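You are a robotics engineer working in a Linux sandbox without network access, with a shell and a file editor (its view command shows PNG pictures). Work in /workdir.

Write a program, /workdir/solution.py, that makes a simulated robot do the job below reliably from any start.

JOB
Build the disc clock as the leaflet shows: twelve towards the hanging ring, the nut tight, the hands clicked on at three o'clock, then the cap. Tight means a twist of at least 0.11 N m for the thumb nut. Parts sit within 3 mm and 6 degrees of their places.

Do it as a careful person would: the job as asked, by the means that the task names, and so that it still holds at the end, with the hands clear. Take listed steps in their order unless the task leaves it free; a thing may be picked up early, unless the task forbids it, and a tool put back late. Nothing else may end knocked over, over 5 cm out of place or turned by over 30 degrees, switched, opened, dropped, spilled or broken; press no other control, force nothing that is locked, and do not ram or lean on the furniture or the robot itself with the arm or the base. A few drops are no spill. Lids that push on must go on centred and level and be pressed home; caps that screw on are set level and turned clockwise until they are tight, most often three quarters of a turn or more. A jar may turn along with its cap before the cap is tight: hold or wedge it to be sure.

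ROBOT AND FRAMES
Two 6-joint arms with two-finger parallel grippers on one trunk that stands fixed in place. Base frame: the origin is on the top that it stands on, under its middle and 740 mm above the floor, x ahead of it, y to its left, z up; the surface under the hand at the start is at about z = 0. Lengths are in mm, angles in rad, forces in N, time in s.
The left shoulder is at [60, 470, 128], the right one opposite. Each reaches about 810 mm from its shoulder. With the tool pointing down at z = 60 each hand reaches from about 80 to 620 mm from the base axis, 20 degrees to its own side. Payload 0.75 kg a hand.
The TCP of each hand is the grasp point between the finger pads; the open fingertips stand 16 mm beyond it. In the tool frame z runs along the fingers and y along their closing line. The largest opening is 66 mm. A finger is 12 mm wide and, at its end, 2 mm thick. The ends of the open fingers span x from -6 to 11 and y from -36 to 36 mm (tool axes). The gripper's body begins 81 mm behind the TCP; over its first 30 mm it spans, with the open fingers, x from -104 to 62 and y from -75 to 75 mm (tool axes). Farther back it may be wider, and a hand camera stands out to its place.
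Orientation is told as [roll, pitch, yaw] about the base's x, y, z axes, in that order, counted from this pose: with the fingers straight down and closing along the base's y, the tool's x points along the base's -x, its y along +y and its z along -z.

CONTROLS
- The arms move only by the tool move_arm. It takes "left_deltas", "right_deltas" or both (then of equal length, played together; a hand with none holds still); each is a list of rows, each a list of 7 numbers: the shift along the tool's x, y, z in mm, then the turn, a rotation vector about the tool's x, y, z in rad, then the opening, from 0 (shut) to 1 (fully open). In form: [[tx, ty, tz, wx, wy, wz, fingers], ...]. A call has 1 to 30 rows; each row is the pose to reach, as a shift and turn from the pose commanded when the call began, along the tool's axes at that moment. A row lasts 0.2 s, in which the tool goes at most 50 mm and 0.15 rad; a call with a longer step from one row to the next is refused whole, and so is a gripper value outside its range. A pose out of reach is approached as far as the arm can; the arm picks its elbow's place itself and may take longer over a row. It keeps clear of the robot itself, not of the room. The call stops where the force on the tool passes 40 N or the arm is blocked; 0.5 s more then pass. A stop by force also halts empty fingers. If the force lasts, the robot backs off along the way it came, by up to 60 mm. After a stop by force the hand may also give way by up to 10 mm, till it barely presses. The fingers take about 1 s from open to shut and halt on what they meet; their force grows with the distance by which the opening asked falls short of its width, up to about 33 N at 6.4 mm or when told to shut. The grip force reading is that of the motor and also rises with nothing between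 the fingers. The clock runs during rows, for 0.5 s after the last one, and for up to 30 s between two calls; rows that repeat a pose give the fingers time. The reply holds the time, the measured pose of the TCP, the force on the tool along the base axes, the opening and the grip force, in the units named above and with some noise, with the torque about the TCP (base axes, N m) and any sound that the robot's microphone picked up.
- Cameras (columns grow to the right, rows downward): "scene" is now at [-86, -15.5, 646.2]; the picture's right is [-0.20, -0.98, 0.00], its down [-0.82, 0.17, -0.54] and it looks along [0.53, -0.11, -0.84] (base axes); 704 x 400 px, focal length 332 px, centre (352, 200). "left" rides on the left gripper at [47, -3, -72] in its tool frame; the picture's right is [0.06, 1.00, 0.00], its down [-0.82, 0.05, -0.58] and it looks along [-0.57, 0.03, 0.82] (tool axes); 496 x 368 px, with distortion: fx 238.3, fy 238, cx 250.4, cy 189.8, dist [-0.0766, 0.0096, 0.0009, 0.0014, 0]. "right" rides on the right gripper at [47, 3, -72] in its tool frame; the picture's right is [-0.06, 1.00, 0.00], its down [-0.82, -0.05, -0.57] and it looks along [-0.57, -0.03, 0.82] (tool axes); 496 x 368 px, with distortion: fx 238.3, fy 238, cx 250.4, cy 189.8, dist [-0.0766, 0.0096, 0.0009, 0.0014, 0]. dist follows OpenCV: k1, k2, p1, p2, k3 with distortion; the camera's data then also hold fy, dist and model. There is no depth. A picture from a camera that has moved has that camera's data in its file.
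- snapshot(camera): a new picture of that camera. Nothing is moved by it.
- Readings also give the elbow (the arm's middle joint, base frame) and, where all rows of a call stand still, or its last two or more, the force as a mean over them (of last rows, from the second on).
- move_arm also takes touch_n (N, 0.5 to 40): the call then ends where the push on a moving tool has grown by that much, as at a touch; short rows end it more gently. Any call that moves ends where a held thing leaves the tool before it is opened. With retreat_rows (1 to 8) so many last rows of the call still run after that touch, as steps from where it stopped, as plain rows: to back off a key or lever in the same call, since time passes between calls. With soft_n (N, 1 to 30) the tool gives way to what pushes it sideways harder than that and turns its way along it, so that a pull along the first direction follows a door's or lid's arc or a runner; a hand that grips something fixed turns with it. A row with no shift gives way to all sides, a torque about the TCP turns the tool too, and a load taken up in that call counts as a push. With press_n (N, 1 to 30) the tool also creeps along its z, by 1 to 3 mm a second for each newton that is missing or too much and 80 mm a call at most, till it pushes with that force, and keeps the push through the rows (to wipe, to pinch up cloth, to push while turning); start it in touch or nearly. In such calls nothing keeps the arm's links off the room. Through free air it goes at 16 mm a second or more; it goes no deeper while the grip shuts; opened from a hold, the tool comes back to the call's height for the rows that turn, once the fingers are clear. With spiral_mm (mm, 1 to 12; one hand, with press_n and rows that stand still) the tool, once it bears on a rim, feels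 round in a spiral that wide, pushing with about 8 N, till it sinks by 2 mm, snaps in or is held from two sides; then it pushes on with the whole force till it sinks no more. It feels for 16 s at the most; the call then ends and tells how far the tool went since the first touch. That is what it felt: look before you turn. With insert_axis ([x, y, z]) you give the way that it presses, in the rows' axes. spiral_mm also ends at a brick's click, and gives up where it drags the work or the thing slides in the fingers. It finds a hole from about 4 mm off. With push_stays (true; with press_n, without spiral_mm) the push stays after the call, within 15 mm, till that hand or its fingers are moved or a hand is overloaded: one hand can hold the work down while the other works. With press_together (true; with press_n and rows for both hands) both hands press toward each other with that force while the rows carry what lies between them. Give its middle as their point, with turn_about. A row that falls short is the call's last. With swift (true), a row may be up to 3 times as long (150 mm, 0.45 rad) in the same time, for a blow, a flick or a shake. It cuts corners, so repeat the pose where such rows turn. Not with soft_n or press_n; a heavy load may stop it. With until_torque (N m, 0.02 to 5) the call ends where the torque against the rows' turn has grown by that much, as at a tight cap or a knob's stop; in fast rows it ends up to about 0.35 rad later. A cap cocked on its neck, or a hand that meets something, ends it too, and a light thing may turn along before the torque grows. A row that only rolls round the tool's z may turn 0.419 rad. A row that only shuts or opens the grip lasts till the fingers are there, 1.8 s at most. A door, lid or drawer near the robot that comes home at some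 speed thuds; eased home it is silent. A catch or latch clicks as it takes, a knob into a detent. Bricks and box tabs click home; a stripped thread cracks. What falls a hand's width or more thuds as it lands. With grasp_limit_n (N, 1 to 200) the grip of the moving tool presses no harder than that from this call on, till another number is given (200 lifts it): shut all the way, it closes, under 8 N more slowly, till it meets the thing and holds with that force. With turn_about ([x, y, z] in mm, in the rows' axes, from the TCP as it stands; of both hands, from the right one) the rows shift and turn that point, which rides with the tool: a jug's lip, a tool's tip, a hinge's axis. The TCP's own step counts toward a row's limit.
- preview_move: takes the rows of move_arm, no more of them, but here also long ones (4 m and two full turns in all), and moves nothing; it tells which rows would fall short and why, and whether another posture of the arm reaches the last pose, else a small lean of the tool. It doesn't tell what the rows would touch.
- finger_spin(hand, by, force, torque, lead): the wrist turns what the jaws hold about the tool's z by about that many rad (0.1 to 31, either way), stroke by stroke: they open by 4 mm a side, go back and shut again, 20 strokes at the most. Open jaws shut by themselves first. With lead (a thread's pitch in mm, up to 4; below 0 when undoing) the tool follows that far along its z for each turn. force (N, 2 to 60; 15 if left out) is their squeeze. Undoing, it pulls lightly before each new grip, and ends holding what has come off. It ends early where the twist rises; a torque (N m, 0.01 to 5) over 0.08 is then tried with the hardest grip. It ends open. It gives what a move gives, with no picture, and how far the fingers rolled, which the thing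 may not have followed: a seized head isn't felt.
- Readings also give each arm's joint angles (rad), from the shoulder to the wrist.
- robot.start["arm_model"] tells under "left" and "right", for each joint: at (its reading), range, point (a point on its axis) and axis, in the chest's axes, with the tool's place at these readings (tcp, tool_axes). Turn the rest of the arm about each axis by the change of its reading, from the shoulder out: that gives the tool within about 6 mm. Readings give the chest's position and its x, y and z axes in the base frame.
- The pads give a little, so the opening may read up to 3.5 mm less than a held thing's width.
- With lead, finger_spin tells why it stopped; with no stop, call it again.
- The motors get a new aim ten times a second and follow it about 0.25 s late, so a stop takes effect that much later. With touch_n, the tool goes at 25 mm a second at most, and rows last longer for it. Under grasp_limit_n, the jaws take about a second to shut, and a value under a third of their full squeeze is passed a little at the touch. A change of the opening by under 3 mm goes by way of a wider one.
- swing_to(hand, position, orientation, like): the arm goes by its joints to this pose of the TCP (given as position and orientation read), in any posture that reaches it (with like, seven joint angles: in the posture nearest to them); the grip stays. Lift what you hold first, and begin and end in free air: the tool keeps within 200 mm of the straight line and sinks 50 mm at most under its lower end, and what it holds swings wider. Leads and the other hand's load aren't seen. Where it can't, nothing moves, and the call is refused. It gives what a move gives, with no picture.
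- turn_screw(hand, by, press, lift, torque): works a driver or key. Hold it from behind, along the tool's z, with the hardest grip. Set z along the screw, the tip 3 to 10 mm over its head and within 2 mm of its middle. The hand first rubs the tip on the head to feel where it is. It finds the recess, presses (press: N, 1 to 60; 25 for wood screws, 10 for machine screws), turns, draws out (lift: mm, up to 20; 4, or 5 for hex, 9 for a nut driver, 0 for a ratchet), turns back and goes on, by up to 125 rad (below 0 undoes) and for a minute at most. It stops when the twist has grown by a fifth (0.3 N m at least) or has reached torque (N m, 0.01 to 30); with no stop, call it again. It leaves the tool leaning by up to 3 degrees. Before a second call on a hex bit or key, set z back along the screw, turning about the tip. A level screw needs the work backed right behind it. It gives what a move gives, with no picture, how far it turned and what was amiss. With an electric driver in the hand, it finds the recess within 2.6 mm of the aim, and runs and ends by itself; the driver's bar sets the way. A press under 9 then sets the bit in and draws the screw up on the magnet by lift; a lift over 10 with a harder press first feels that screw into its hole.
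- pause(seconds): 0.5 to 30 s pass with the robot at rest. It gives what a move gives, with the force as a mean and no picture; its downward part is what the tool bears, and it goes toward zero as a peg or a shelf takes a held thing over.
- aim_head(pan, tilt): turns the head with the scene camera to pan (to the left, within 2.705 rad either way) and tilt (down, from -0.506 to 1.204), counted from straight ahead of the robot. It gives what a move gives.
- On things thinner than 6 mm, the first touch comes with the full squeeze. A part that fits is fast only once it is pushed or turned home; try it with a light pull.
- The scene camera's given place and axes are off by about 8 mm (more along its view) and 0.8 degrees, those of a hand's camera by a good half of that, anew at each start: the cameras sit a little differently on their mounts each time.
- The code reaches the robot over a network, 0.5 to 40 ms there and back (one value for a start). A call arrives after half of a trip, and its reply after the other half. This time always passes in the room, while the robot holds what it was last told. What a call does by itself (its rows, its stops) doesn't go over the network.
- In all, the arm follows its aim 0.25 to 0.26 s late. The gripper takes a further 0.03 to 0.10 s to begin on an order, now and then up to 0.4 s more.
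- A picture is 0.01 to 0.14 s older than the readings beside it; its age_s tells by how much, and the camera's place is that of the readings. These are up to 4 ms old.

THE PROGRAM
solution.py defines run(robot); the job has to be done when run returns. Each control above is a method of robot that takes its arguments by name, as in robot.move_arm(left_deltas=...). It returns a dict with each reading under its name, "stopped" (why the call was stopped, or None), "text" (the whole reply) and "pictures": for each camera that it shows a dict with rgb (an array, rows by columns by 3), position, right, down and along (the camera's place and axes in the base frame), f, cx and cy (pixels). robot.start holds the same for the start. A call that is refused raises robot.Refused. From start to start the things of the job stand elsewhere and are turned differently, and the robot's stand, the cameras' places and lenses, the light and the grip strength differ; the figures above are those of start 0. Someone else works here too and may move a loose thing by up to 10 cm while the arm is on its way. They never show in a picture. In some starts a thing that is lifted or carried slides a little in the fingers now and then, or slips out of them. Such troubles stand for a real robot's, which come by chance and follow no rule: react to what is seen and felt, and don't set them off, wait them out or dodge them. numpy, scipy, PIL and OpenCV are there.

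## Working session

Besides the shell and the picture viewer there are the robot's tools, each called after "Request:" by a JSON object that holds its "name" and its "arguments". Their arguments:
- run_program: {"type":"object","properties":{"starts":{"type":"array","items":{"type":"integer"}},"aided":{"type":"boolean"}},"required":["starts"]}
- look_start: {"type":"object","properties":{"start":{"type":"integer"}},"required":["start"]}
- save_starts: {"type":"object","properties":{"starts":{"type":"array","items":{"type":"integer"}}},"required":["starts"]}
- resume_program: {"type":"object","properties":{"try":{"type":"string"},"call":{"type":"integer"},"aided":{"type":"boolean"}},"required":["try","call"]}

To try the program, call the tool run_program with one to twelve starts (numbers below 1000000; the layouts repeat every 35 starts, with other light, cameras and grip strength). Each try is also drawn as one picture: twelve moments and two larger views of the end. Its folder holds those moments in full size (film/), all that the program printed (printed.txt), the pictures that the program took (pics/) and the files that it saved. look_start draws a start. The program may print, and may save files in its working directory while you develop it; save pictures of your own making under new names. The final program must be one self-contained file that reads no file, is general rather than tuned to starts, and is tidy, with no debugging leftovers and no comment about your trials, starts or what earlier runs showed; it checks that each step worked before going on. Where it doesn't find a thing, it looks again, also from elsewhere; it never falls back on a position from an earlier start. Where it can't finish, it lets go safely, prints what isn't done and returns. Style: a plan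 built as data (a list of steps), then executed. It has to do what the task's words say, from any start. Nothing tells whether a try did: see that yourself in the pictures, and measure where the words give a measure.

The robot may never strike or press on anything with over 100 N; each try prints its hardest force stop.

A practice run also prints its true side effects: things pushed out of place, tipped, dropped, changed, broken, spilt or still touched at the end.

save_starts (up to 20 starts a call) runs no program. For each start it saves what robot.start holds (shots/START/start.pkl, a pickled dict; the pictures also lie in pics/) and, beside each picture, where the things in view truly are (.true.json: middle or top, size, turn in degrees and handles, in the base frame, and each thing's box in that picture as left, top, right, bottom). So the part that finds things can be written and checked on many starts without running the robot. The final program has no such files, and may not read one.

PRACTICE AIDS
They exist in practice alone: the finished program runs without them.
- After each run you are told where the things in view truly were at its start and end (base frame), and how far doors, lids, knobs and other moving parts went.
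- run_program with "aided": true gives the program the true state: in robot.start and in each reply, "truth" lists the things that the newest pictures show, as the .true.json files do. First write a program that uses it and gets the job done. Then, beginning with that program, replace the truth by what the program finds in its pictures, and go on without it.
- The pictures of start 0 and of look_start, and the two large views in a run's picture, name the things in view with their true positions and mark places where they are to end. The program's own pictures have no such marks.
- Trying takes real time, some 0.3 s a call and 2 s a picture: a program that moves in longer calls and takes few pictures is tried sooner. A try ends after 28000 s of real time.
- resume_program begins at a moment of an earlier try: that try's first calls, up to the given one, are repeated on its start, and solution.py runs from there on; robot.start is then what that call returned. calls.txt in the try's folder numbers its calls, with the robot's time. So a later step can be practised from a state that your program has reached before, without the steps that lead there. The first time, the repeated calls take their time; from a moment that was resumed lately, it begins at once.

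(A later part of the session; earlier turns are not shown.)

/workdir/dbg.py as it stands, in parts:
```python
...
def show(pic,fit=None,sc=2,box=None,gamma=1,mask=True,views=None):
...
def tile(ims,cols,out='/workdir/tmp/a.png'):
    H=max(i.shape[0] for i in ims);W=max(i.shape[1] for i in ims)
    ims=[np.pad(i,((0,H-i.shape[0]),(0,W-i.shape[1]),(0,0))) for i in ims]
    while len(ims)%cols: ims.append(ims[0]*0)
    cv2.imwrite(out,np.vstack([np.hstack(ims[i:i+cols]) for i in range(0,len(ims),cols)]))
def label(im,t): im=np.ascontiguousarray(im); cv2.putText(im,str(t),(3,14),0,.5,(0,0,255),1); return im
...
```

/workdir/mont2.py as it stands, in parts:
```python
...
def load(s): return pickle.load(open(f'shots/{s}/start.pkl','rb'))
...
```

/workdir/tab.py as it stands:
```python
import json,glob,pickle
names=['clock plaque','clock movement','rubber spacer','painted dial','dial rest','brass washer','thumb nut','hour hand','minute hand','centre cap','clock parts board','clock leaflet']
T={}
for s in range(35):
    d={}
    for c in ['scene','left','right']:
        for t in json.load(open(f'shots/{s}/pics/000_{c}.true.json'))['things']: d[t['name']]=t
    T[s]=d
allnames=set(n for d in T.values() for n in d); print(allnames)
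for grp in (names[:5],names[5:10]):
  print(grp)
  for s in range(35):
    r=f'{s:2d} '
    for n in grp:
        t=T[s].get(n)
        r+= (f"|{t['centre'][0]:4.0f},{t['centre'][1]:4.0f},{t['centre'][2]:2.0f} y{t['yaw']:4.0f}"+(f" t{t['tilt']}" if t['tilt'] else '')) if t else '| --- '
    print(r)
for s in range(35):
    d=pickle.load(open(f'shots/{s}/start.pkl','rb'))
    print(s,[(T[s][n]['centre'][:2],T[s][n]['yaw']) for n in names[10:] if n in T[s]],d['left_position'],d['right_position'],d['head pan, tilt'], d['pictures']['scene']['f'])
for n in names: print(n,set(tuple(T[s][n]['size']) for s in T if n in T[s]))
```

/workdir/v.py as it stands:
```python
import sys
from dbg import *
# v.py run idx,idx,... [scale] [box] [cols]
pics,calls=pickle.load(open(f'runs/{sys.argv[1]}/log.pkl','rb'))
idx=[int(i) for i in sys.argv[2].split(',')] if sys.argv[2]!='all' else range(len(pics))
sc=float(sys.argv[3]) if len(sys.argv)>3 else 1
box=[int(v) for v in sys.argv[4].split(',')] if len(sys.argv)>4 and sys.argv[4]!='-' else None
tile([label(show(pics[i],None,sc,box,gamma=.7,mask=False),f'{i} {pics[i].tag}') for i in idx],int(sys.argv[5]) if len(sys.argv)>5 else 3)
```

View /workdir/start0/pics/000_scene.png

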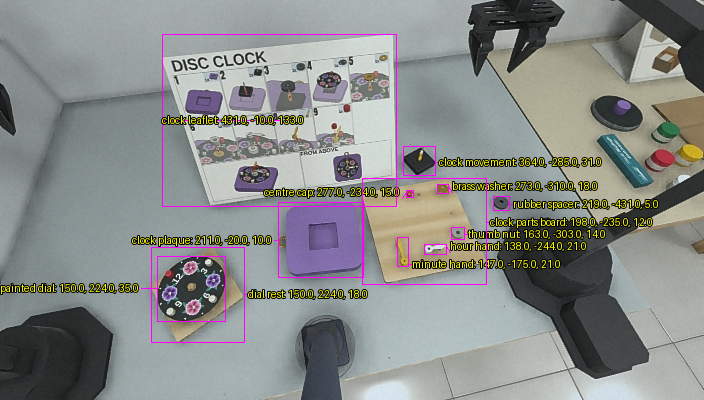

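```bash
cd /workdir && python3 tab.py | cut -c1-220; cat solution.py; cat t1.py t2.py; ls runs; nproc; free -g
```

```text
{'clock parts board', 'brush box', 'thumb nut', 'centre cap', 'clock leaflet', 'brass washer', 'hour hand', 'dial rest', 'clock plaque', 'rubber spacer', 'clock movement', 'minute hand', 'painted dial'}
['clock plaque', 'clock movement', 'rubber spacer', 'painted dial', 'dial rest']
 0 | 211, -20,10 y  -5| 364,-285,31 y-158| 219,-431, 5 y -90| 150, 224,35 y -39| 150, 224,18 y -64
 1 | 161,  51,10 y-179| 386,-234,31 y-112|  81,-215,10 y-131 t20| 174, 235,35 y -80| 174, 235,18 y-105
 2 | 156,  12,10 y -88| 221,-143,40 y  33|  61,-116, 5 y  11| 166, 192,35 y -84| 166, 192,18 y-109
 3 | 234,  45,10 y-167| 297,-176,40 y  -7|  80,-297, 5 y 105| 139, 279,35 y -35| 139, 279,18 y -60
 4 | 177,  36,10 y -79|  65,-214,35 y 179 t11|  31,-138, 5 y -83| 212, 232,35 y -70| 212, 232,18 y -95
 5 | 205,  35,10 y 104| 405,-303,31 y  79| 318,-207, 9 y-130 t17| 198, 274,35 y -44| 198, 274,18 y -69
 6 | 219,  54,10 y -77| 337,-292,31 y 177|  54,-179, 5 y  48| 149, 254,35 y -91| 149, 254,18 y-116
 7 | 158,  44,10 y-172|  76,-279,36 y -19 t10| 299,   0, 5 y  26| 149, 252,35 y -69| 149, 252,18 y -94
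 8 | 181,  34,10 y -84| 281,-113,40 y-108| 367,-266, 5 y  79| 139, 235,35 y -38| 139, 235,18 y -63
 9 | 154,  47,10 y   6| 380,-283,31 y 104| 135,-278,14 y -46| 172, 260,35 y -65| 172, 260,18 y -90
10 | 183,  46,10 y -85| 131,-265,40 y -77| 290,-142,14 y  19| 194, 238,35 y -50| 194, 238,18 y -75
11 | 228,  39,10 y-166|  91,-299,38 y -54 t13| 325,-188, 5 y 176| 180, 242,35 y -58| 180, 242,18 y -83
12 | 216, -10,10 y 178|  58,-190,35 y-153 t8| 107,-352,10 y   0 t19| 152, 225,35 y -66| 152, 225,18 y -91
13 | 208,  36,10 y -77|  43,-160,31 y 150| 226,-359, 5 y  -6| 187, 228,35 y -66| 187, 228,18 y -91
14 | 235,  55,10 y  90| 270,-362,31 y -62| 365,-289, 5 y  27| 158, 270,35 y -84| 158, 270,18 y-109
15 | 205,  46,10 y -19| 379,-268,31 y 140| 199,-339, 5 y -46| 167, 244,35 y -61| 167, 244,18 y -86
16 | 182,  39,10 y 178| 110,-307,37 y -54 t11| 258,-169,14 y-147| 139, 251,35 y -56| 139, 251,18 y -81
17 | 210, 100,10 y -80| 324,-298,31 y 106| 132, -32,14 y -54| 163, 290,35 y -81| 163, 290,18 y-106
18 | 160,  20,10 y -92|  47,-277,40 y -57|  33, -77,12 y 112 t29| 103, 226,35 y -82| --- 
19 | 197,  55,10 y -69|  46,-140,31 y  21| 295,-186,14 y 162| 150, 263,35 y -54| 150, 263,18 y -79
20 | 180,  40,10 y-100| 337,-279,31 y-173| 240,-334, 5 y-111| 135, 270,35 y -68| 135, 270,18 y -93
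21 | 206,  93,10 y 101| 255,-121,40 y  39| 337,-169, 5 y 132| 163, 302,35 y -55| 163, 302,18 y -80
22 | 164, -10,10 y -91| 275,-140,40 y -23|  39,-212, 5 y-124| 124, 207,35 y -70| 124, 207,18 y -95
23 | 167,  51,10 y -78| 319,-317,31 y  -9| 131, -75,12 y -31 t29|  94, 262,35 y -58|  94, 262,18 y -83
24 | 188,  36,10 y 108|  68,-249,36 y 116 t9| 292,-363, 5 y-124| 168, 243,35 y -70| 168, 243,18 y -95
25 | 187,  46,10 y 175| 235,-109,40 y -27| 163,-301,10 y -16 t21| 133, 255,35 y -44| 133, 255,18 y -69
26 | 218, 109,10 y-174| 289,-111,40 y  84| 336,-201, 5 y -32| 192, 321,35 y -53| 192, 321,18 y -78
27 | 169,  19,10 y -98| 199,-140,40 y  80| 298,-253, 5 y  97| 139, 205,35 y -69| 139, 205,18 y -94
28 | 191,  -4,10 y 125| 375,-308,31 y 117| 115,-335,14 y  -7| 198, 206,35 y -74| 198, 206,18 y -99
29 | 216,  52,10 y -93| 224,-129,40 y  93| 178,-305, 9 y-177 t17| 199, 264,35 y -54| 199, 264,18 y -79
30 | 196,  48,10 y  -4|  75,-227,37 y 156 t11| 336,-276, 5 y 177| 136, 237,35 y -45| 136, 237,18 y -70
31 | 173,  98,10 y -81|  67,-136,36 y 150 t9|  89,-279, 5 y-125| 149, 317,35 y -33| 149, 317,18 y -58
32 | 180,  21,10 y -88| 290,-138,40 y-177|  70,-130, 5 y -97| 199, 282,35 y -91| 199, 282,18 y-116
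33 | 212,  63,10 y -91| 295, -86,40 y-179| 172,-356, 5 y  86| 189, 274,35 y -56| 189, 274,18 y -81
34 | 168,  46,10 y   7|  14,-251,35 y 170 t9| 188,-324, 5 y  20|  88, 265,35 y -37|  88, 265,18 y -62
['brass washer', 'thumb nut', 'hour hand', 'minute hand', 'centre cap']
 0 | 273,-310,18 y -90| 163,-303,14 y   6| 138,-244,21 y -90| 147,-175,21 y -90| 277,-234,15 y -91
 1 | 273,-260,18 y -90| 191,-286,14 y  46| 138,-194,21 y -90| 147,-125,21 y -90| 282,-167,15 y 162
 2 | 215,-315,18 y -90| 125,-270,14 y 130|  81,-248,21 y -90|  90,-179,21 y -90| 127,-229,15 y -25
 3 | 273,-260,18 y -90| 177,-269,14 y  29| 138,-194,21 y -90| 147,-125,21 y -90| 216,-174,15 y-120
 4 | 273,-260,18 y -90| 160,-246,14 y-160| 138,-194,21 y -90| 147,-125,21 y -90| 175,-210,15 y  10
 5 | 273,-260,18 y -90| 200,-275,14 y -48| 138,-194,21 y -90| 147,-125,21 y -90| 276,-161,15 y 104
 6 | 273,-260,18 y -90| 222,-287,14 y-113| 138,-194,21 y -90| 147,-125,21 y -90| --- 
 7 | 278,-262,18 y -91| 194,-260,14 y -55| 144,-195,21 y -91| 153,-126,21 y -91| 236,-225,15 y 154
 8 | 273,-260,18 y -90| 188,-267,14 y  28| 138,-194,21 y -90| 147,-125,21 y -90| 203,-161,15 y-122
 9 | 273,-260,18 y -90| 230,-253,14 y -58| 138,-194,21 y -90| 147,-125,21 y -90| 276,-169,15 y  81
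10 | 270,-264,18 y -97| 201,-244,14 y-132| 144,-182,21 y -97| 161,-114,21 y -97| 238,-202,15 y-120
11 | 273,-260,18 y -90| 192,-243,14 y -13| 138,-194,21 y -90| 147,-125,21 y -90| 184,-186,15 y  95
12 | 273,-310,18 y -90| 176,-273,14 y 125| 138,-244,21 y -90| 147,-175,21 y -90| 209,-221,15 y-103
13 | 273,-260,18 y -90| 156,-269,14 y -76| 138,-194,21 y -90| 147,-125,21 y -90| 232,-187,15 y-132
14 | 272,-238,18 y -85| 213,-243,14 y -85| 133,-183,21 y -85| 136,-113,21 y -85| 201,-195,15 y-162
15 | 273,-260,18 y -90| 210,-245,14 y  14| 138,-194,21 y -90| 147,-125,21 y -90| 191,-164,15 y-166
16 | 273,-260,18 y -90| 182,-278,14 y  41| 138,-194,21 y -90| 147,-125,21 y -90| 182,-195,15 y-144
17 | 273,-210,18 y -90| 213,-210,14 y -90| 138,-144,21 y -90| 147, -75,21 y -90| --- 
18 | 218,-254,18 y -89| 140,-266,14 y -88|  82,-189,21 y -89|  90,-120,21 y -89| 174,-211,15 y -72
19 | 273,-260,18 y -90| 213,-260,14 y -90| 138,-194,21 y -90| 147,-125,21 y -90| 241,-212,15 y 150
20 | 273,-260,18 y -90| 163,-269,14 y  58| 138,-194,21 y -90| 147,-125,21 y -90| 231,-185,15 y -99
21 | 273,-210,18 y -90| 177,-235,14 y -64| 138,-144,21 y -90| 147, -75,21 y -90| 174,-178,15 y-121
22 | 273,-310,18 y -90| 213,-310,14 y -90| 138,-244,21 y -90| 147,-175,21 y -90| --- 
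23 | 223,-260,18 y -90| 104,-294,12 y-170 t49|  88,-194,21 y -90|  97,-125,21 y -90| 116,-205,15 y  18
24 | 273,-260,18 y -90| 168,-289,14 y   9| 138,-194,21 y -90| 147,-125,21 y -90| 263,-187,15 y  39
25 | 273,-260,18 y -90| 216,-284,14 y -55| 138,-194,21 y -90| 147,-125,21 y -90| 213,-220,15 y 119
26 | 273,-210,18 y -90| 213,-210,14 y -90| 138,-144,21 y -90| 147, -75,21 y -90| --- 
27 | 218,-314,18 y -93| 168,-338,14 y -81|  86,-242,21 y -93|  98,-173,21 y -93| --- 
28 | 273,-310,18 y -90| 182,-318,14 y -94| 138,-244,21 y -90| 147,-175,21 y -90| 205,-216,15 y-113
29 | 273,-260,18 y -90| 213,-260,14 y -90| 138,-194,21 y -90| 147,-125,21 y -90| --- 
30 | 273,-260,18 y -90| 186,-255,14 y 118| 138,-194,21 y -90| 147,-125,21 y -90| 243,-185,15 y -92
31 | 273,-210,18 y -90| 213,-210,14 y -90| 138,-144,21 y -90| 147, -75,21 y -90| --- 
32 | 273,-260,18 y -90| 228,-286,14 y -76| 138,-194,21 y -90| 147,-125,21 y -90| 202,-237,15 y 129
33 | 285,-232,18 y -85| 188,-209,14 y-171| 145,-178,21 y -85| 148,-108,21 y -85| 178,-168,15 y 120
34 | 223,-260,18 y -90| 125,-269,14 y-165|  88,-194,21 y -90|  97,-125,21 y -90| 150,-215,15 y-126
0 [([198.0, -235.0], -90.0), ([431.0, -10.0], -91.0)] [395.5, 469.9, 242.3] [380.4, -390.5, 248.3] [-0.206, 0.997] 331.9
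1 [([198.0, -185.0], -90.0), ([433.0, 48.0], -92.0)] [335.2, 108.5, 214.2] [327.8, -259.9, 263.4] [0.222, 1.136] 322.4
2 [([141.0, -239.0], -90.0), ([389.0, -34.0], -89.0)] [288.0, -0.2, 212.2] [375.0, -407.7, 293.3] [0.213, 1.189] 256.6
3 [([198.0, -185.0], -90.0), ([438.0, 40.0], -90.0)] [328.4, 129.7, 214.4] [341.8, -239.6, 216.2] [0.089, 1.105] 303.8
4 [([198.0, -185.0], -90.0), ([437.0, 15.0], -95.0)] [287.0, 16.1, 212.1] [405.0, -367.7, 238.7] [0.099, 1.201] 297.9
5 [([198.0, -185.0], -90.0), ([435.0, 105.0], -90.0)] [338.3, 98.5, 214.3] [392.8, -327.3, 268.5] [0.047, 0.935] 280.8
6 [([198.0, -185.0], -90.0), ([438.0, 40.0], -90.0)] [349.3, 48.6, 213.2] [300.4, -292.2, 323.8] [0.323, 1.199] 246.0
7 [([204.0, -186.0], -91.0), ([439.0, 21.0], -91.0)] [287.6, -2.3, 212.9] [280.3, -215.9, 326.3] [0.063, 1.201] 327.7
8 [([198.0, -185.0], -90.0), ([438.0, 40.0], -90.0)] [331.7, 120.2, 214.4] [291.9, -200.0, 278.7] [-0.028, 0.942] 242.9
9 [([198.0, -185.0], -90.0), ([440.0, 4.0], -89.0)] [340.0, 92.2, 214.0] [357.9, -213.8, 215.7] [-0.176, 1.026] 300.2
10 [([205.0, -180.0], -97.0), ([443.0, 39.0], -91.0)] [349.0, 45.1, 211.9] [307.0, -284.7, 283.9] [0.012, 1.155] 284.3
11 [([198.0, -185.0], -90.0), ([444.0, 111.0], -88.0)] [287.6, 11.3, 213.2] [335.3, -321.0, 314.7] [-0.103, 1.014] 292.4
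12 [([198.0, -235.0], -90.0), ([433.0, 6.0], -88.0)] [286.4, 21.5, 213.4] [397.3, -349.7, 270.8] [0.122, 1.108] 254.3
13 [([198.0, -185.0], -90.0), ([430.0, 88.0], -87.0)] [286.8, 30.3, 262.0] [292.8, -198.5, 308.8] [-0.082, 1.201] 325.8
14 [([192.0, -169.0], -85.0), ([433.0, 20.0], -90.0)] [351.8, 29.2, 212.6] [302.0, -289.4, 271.7] [-0.044, 1.201] 330.4
15 [([198.0, -185.0], -90.0), ([437.0, 56.0], -88.0)] [347.0, 57.9, 213.0] [283.9, -211.9, 289.5] [0.002, 0.909] 240.1
16 [([198.0, -185.0], -90.0), ([439.0, 120.0], -87.0)] [286.7, -8.7, 212.7] [268.0, -232.0, 315.3] [-0.232, 1.201] 303.7
17 [([198.0, -135.0], -90.0), ([444.0, -9.0], -91.0)] [375.1, 183.1, 214.7] [361.7, -207.9, 215.6] [0.038, 1.112] 282.4
18 [([142.0, -180.0], -89.0)] [395.9, 468.9, 283.8] [258.8, -380.8, 291.3] [0.328, 1.201] 239.1
19 [([198.0, -185.0], -90.0), ([441.0, 58.0], -92.0)] [341.4, 86.7, 213.7] [298.5, -189.2, 282.6] [0.33, 1.183] 320.7
20 [([198.0, -185.0], -90.0), ([426.0, 0.0], -91.0)] [344.7, 71.3, 213.3] [296.7, -192.9, 284.2] [0.162, 1.157] 300.7
21 [([198.0, -135.0], -90.0), ([438.0, 90.0], -90.0)] [325.5, 137.1, 215.1] [338.8, -94.1, 214.7] [0.091, 1.117] 292.7
22 [([198.0, -235.0], -90.0), ([435.0, -32.0], -91.0)] [287.3, 15.1, 212.6] [303.8, -393.6, 301.8] [-0.009, 1.133] 275.4
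23 [([148.0, -185.0], -90.0), ([394.0, 30.0], -86.0)] [350.7, 31.1, 213.2] [373.6, -382.0, 259.9] [-0.035, 1.1] 325.6
24 [([198.0, -185.0], -90.0), ([441.0, 66.0], -93.0)] [348.9, 51.3, 213.5] [321.9, -266.7, 266.4] [-0.168, 1.166] 329.0
25 [([198.0, -185.0], -90.0), ([435.0, 7.0], -90.0)] [281.3, 62.3, 266.9] [315.1, -159.5, 256.5] [0.072, 1.155] 255.2
26 [([198.0, -135.0], -90.0), ([444.0, 62.0], -87.0)] [301.6, 185.7, 258.2] [342.6, -79.2, 213.7] [0.091, 1.072] 250.7
27 [([147.0, -235.0], -93.0), ([383.0, 25.0], -92.0)] [287.2, 0.1, 212.7] [293.3, -348.6, 306.8] [-0.04, 1.201] 278.9
28 [([198.0, -235.0], -90.0), ([437.0, 86.0], -86.0)] [287.5, 11.8, 213.3] [266.9, -232.2, 325.9] [-0.195, 1.093] 309.5
29 [([198.0, -185.0], -90.0), ([425.0, 26.0], -91.0)] [344.8, 70.4, 212.3] [367.8, -195.9, 214.2] [0.183, 1.201] 268.4
30 [([198.0, -185.0], -90.0), ([423.0, 128.0], -92.0)] [346.5, 62.6, 212.9] [330.5, -326.5, 289.3] [-0.131, 1.201] 315.8
31 [([198.0, -135.0], -90.0), ([439.0, 15.0], -84.0)] [321.2, 146.4, 213.9] [331.3, -121.0, 214.0] [0.112, 1.201] 260.3
32 [([198.0, -185.0], -90.0), ([444.0, 52.0], -92.0)] [341.2, 92.4, 247.2] [304.2, -179.1, 276.4] [0.232, 1.066] 297.9
33 [([204.0, -164.0], -85.0), ([444.0, 35.0], -88.0)] [328.8, 129.7, 248.3] [317.1, -153.6, 214.4] [0.122, 0.967] 300.8
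34 [([148.0, -185.0], -90.0), ([386.0, 5.0], -93.0)] [395.5, 472.2, 247.8] [411.2, -383.2, 254.7] [-0.044, 1.155] 327.2
clock plaque {(150.0, 168.0, 20.0)}
clock movement {(56.0, 56.0, 61.0)}
rubber spacer {(32.0, 32.0, 9.0)}
painted dial {(120.0, 120.0, 11.0)}
dial rest {(130.0, 130.0, 36.0)}
brass washer {(25.0, 25.0, 2.0)}
thumb nut {(24.0, 24.0, 9.0)}
hour hand {(44.0, 15.0, 8.0)}
minute hand {(15.0, 62.0, 8.0)}
centre cap {(13.0, 13.0, 11.0)}
clock parts board {(210.0, 210.0, 23.0)}
clock leaflet {(420.0, 193.0, 265.0)}
import sys; sys.path.insert(0,'/workdir')
from x import *
def run(robot):
    x=X(robot,'/workdir/runs/020_start8/b.pkl')
    try: work(x)
    finally: x.save()
def work(x):
    R,L,S=x.R,x.L,x.S
    R.push([0,0,0]); R.grip(30); p=x.c('clock movement'); w=tool_yaw(R.tool); R.go(at(p,100,w),8); S.loosen('plaque',[1,1,.02]); x.see(R,'minute done'); p=S.place('plaque')[:3,3]; print(p,x.t('minute hand'))
    x.mark('m')
    name='centre cap'; yaw=waist(R,x.c(name))
    held=pick(x,R,name,12,yaw,28)
    w=waist(R,p)
    R.go(at(p,100,w,held[0])); x.see(R,'over spindle'); held=placed(inverse(R.tool),hub(x,name)); print(held)
    p=S.place('plaque')[:3,3]-[.6,.6,0]
    g=at(p,73+5,w,held[0]-.7); R.go(shifted(g,UP*6),8); print('land',R.land(g,.4)); x.see(R,'landed'); print(x.t(name),x.t('clock movement'))
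    x.mark('a')
    for k in range(5):
        g=shifted(g,-UP*3)
        if k<2: sink(R,3)
        else: R.follow(R.line(g,2),trust=0)
        x.see(R,'down',land=False); print(err(R,g),R.force,x.t(name),short(R))
        if R.force[2]>9: break
    x.mark('b')
    R.push([0,0,0]); R.grip(28); R.go(at(p,110,w),8); x.see(R,'done'); print(x.t(name),x.t('minute hand'),x.t('hour hand'))
from dbg import *
import lib
last=[]
_f=Survey.fit
def f(s,*a): r=_f(s,*a); last.append(r); return r
Survey.fit=f
ims=[];SV={}
for s in (1,4,12):
    L,MV,st=pickle.load(open(f'runs/006_start{s}/log.pkl','rb')); S=Survey(st); T={t['name']:t for t in st['truth']}
    S.reset('plaque',truthplace(T['clock plaque']),.4,.3*DEG); S.reset('board',truthplace(T['clock parts board']),.4,.2*DEG)
    done=set(); SV[s]=[]
    for i,(tag,h,p,r,_) in enumerate(L):
        t=time.time(); pic=Picture(h,p,r.get(h+'_gripper_width'))
        if h!='scene' and h not in done:
            ok=S.measure_fingers(pic); print('fingers',ok,last[-1].share('fingers'),S.x[S.index[h]][8:11])
            if ok: done.add(h)
            if s==4: ims.append(show(pic,last[-1],1.3))
        S.register(pic,None if h=='scene' else np.array(r[h+'_joint angles'])[JOINTS]); c0=pic.camera
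        miss=S.sight_landmarks(pic); d=difference(c0,pic.camera); SV[s].append((tag,pic))
        if s==4 or miss: print(s,i,tag,miss,pic.landmarks,last[-1].expected,d[:3],d[3:]/DEG,round(time.time()-t,2))
        if s==4 and i in(0,3,4,6,7,8,44): ims.append(show(pic,last[-1],1.3 if i else .9))
    for h in('left','right'): x=S.x[S.index[h]]; print(h,x[:8]/DEG,x[8:11],x[11:]/DEG)
    SV[s].append(S)
tile(ims,3); pickle.dump(SV,open('tmp/sv.pkl','wb'))
from dbg import *
import lib
last=[]
_f=Survey.fit
def f(s,*a): r=_f(s,*a); last.append(r); return r
Survey.fit=f
ims=[]
for s in (1,4,12):
    L,MV,st=pickle.load(open(f'runs/006_start{s}/log.pkl','rb'))
    for i in (1,3,4,5,6,7,8,9,35,36,37,38,44):
        tag,h,p,r,_=L[i]; S=Survey(st)
        pic=Picture(h,p,r.get(h+'_gripper_width')); ok=S.measure_fingers(pic); F=last[-1]
        view=inverse(S.mount(h))
        print(s,i,h[0],round(pic.width,1),ok,round(F.share('fingers'),2),S.x[S.index[h]][8:11],S.x[S.index[h]][11:]/DEG,np.array([np.median(e.misses(pic,view)) if len(e.used) else 9 for n,e in F.edges]))
        if s==4 and i in (3,5,6,7,8,36): pic.hide_fingers(S.mount(h)); ims.append(show(pic,F,1.2,gamma=.6))
tile(ims,3)
002_start1
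004_start0
005_start0
006_start1
006_start12
006_start4
007_start3
007_start9
008_start2
008_start26
008_start5
009_start2
009_start5
010_start20
010_start3
010_start8
011_start8
012_start8
013_start8
014_start8
015_start8
016_start8
017_start8
018_start8
019_start8
020_start8
021_start8
2
               total        used        free      shared  buff/cache   available
Mem:               3           0           3           0           0           3
Swap:              0           0           0
```

```bash
cd /workdir && python3 - <<'E'
import pickle
from dbg import *
for r in ['010_start8','010_start3','010_start20','011_start8','012_start8','013_start8','017_start8','019_start8','020_start8','021_start8']:
    pics,calls=pickle.load(open(f'runs/{r}/log.pkl','rb'))
    print(r,[f'{i}:{p.tag}' for i,p in enumerate(pics)])
E
python3 v.py 010_start8 all 1 - 4
```

```text
010_start8 ['0:board', '1:board', '2:plaque', '3:plaque', '4:over movement', '5:over movement', '6:at movement', '7:gripped', '8:lifted', '9:over pocket', '10:landed', '11:in', '12:released', '13:after']
010_start3 ['0:board', '1:board', '2:plaque', '3:plaque']
010_start20 ['0:board', '1:board', '2:plaque', '3:plaque', '4:over movement', '5:over movement', '6:at movement', '7:gripped', '8:lifted', '9:over pocket', '10:landed', '11:in', '12:released', '13:after']
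011_start8 ['0:over rubber spacer', '1:hover rubber spacer', '2:at rubber spacer', '3:gripped rubber spacer', '4:lifted rubber spacer', '5:over spindle', '6:landed', '7:down', '8:down', '9:down', '10:down', '11:down', '12:released', '13:after', '14:over dial', '15:over plaque']
012_start8 ['0:over dial', '1:over plaque', '2:over plaque', '3:over dial', '4:over stud', '5:hover stud', '6:at stud', '7:gripped', '8:lifted', '9:lifted', '10:over spindle', '11:hover', '12:down', '13:down', '14:down', '15:down', '16:released', '17:after', '18:over brass washer', '19:hover brass washer', '20:at brass washer', '21:gripped brass washer', '22:lifted brass washer', '23:over spindle', '24:landed', '25:down', '26:down', '27:down', '28:down', '29:released', '30:after']
013_start8 ['0:over dial', '1:over plaque', '2:over plaque', '3:over dial', '4:over stud', '5:hover stud', '6:at stud', '7:gripped', '8:lifted', '9:lifted', '10:over spindle', '11:hover', '12:down', '13:down', '14:down', '15:down', '16:released', '17:after', '18:over brass washer', '19:hover brass washer', '20:at brass washer', '21:gripped brass washer', '22:lifted brass washer', '23:over spindle', '24:landed', '25:down', '26:down', '27:down', '28:down', '29:released', '30:after', '31:over thumb nut', '32:hover thumb nut', '33:at thumb nut', '34:gripped thumb nut', '35:lifted thumb nut', '36:over spindle', '37:landed', '38:down', '39:down', '40:down', '41:down']
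017_start8 ['0:on', '1:spun', '2:spun', '3:spun', '4:spun', '5:spun', '6:spun', '7:spun', '8:spun']
019_start8 ['0:', '1:nut done', '2:over hour hand', '3:hover hour hand', '4:at hour hand', '5:gripped hour hand', '6:lifted hour hand', '7:over spindle', '8:landed', '9:down', '10:down', '11:down', '12:down', '13:down', '14:down', '15:down']
020_start8 ['0:pull', '1:hour done', '2:over minute hand', '3:hover minute hand', '4:at minute hand', '5:gripped minute hand', '6:lifted minute hand', '7:over spindle', '8:landed', '9:down', '10:down', '11:down', '12:down']
021_start8 ['0:minute done', '1:over centre cap', '2:hover centre cap', '3:at centre cap', '4:gripped centre cap', '5:lifted centre cap', '6:over spindle', '7:landed', '8:down', '9:down', '10:down', '11:down', '12:done']
```

View /workdir/tmp/a.png

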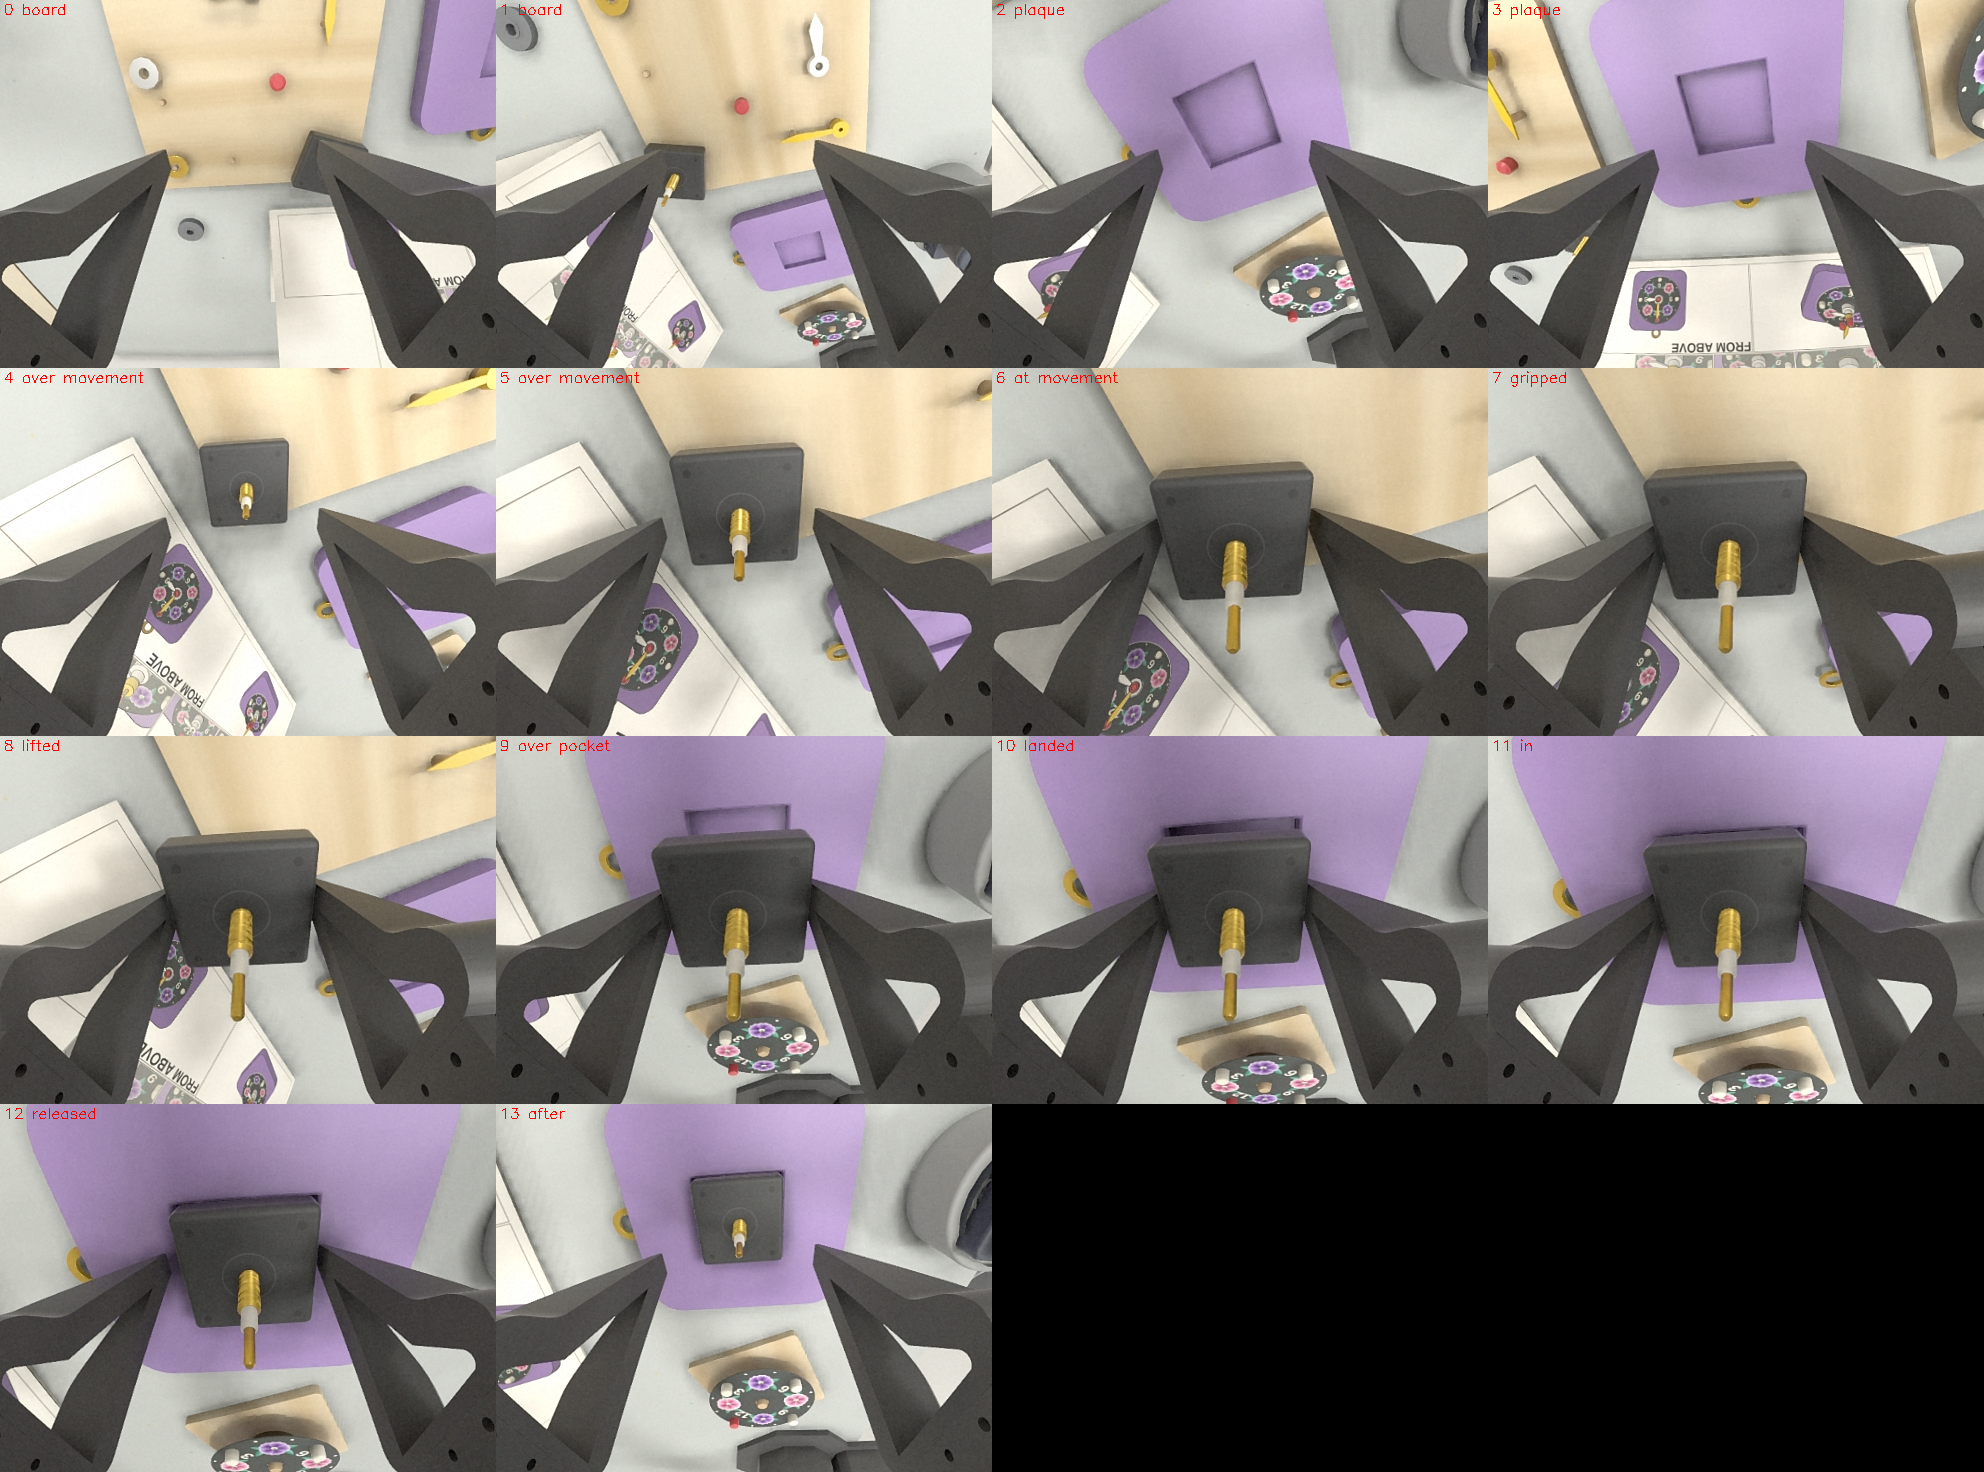

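```bash
cd /workdir && python3 - <<'E'
import pickle
from dbg import *
ims=[]
for r,idx in [('011_start8',[0,1,4,5,6]),('013_start8',[3,5,9,10,11,17,18,19,22,23,24,31,32,35,36,37]),('019_start8',[1,2,3,6,7,8]),('020_start8',[1,3,6,7,8]),('021_start8',[0,2,5,6,7,12])]:
    pics,calls=pickle.load(open(f'runs/{r}/log.pkl','rb'))
    for i in idx: ims.append(label(show(pics[i],None,1,(110,20,390,280),gamma=.8,mask=False),f'{r[:3]} {i} {pics[i].tag}'))
tile(ims,7)
E
```

```text
(no output)
```

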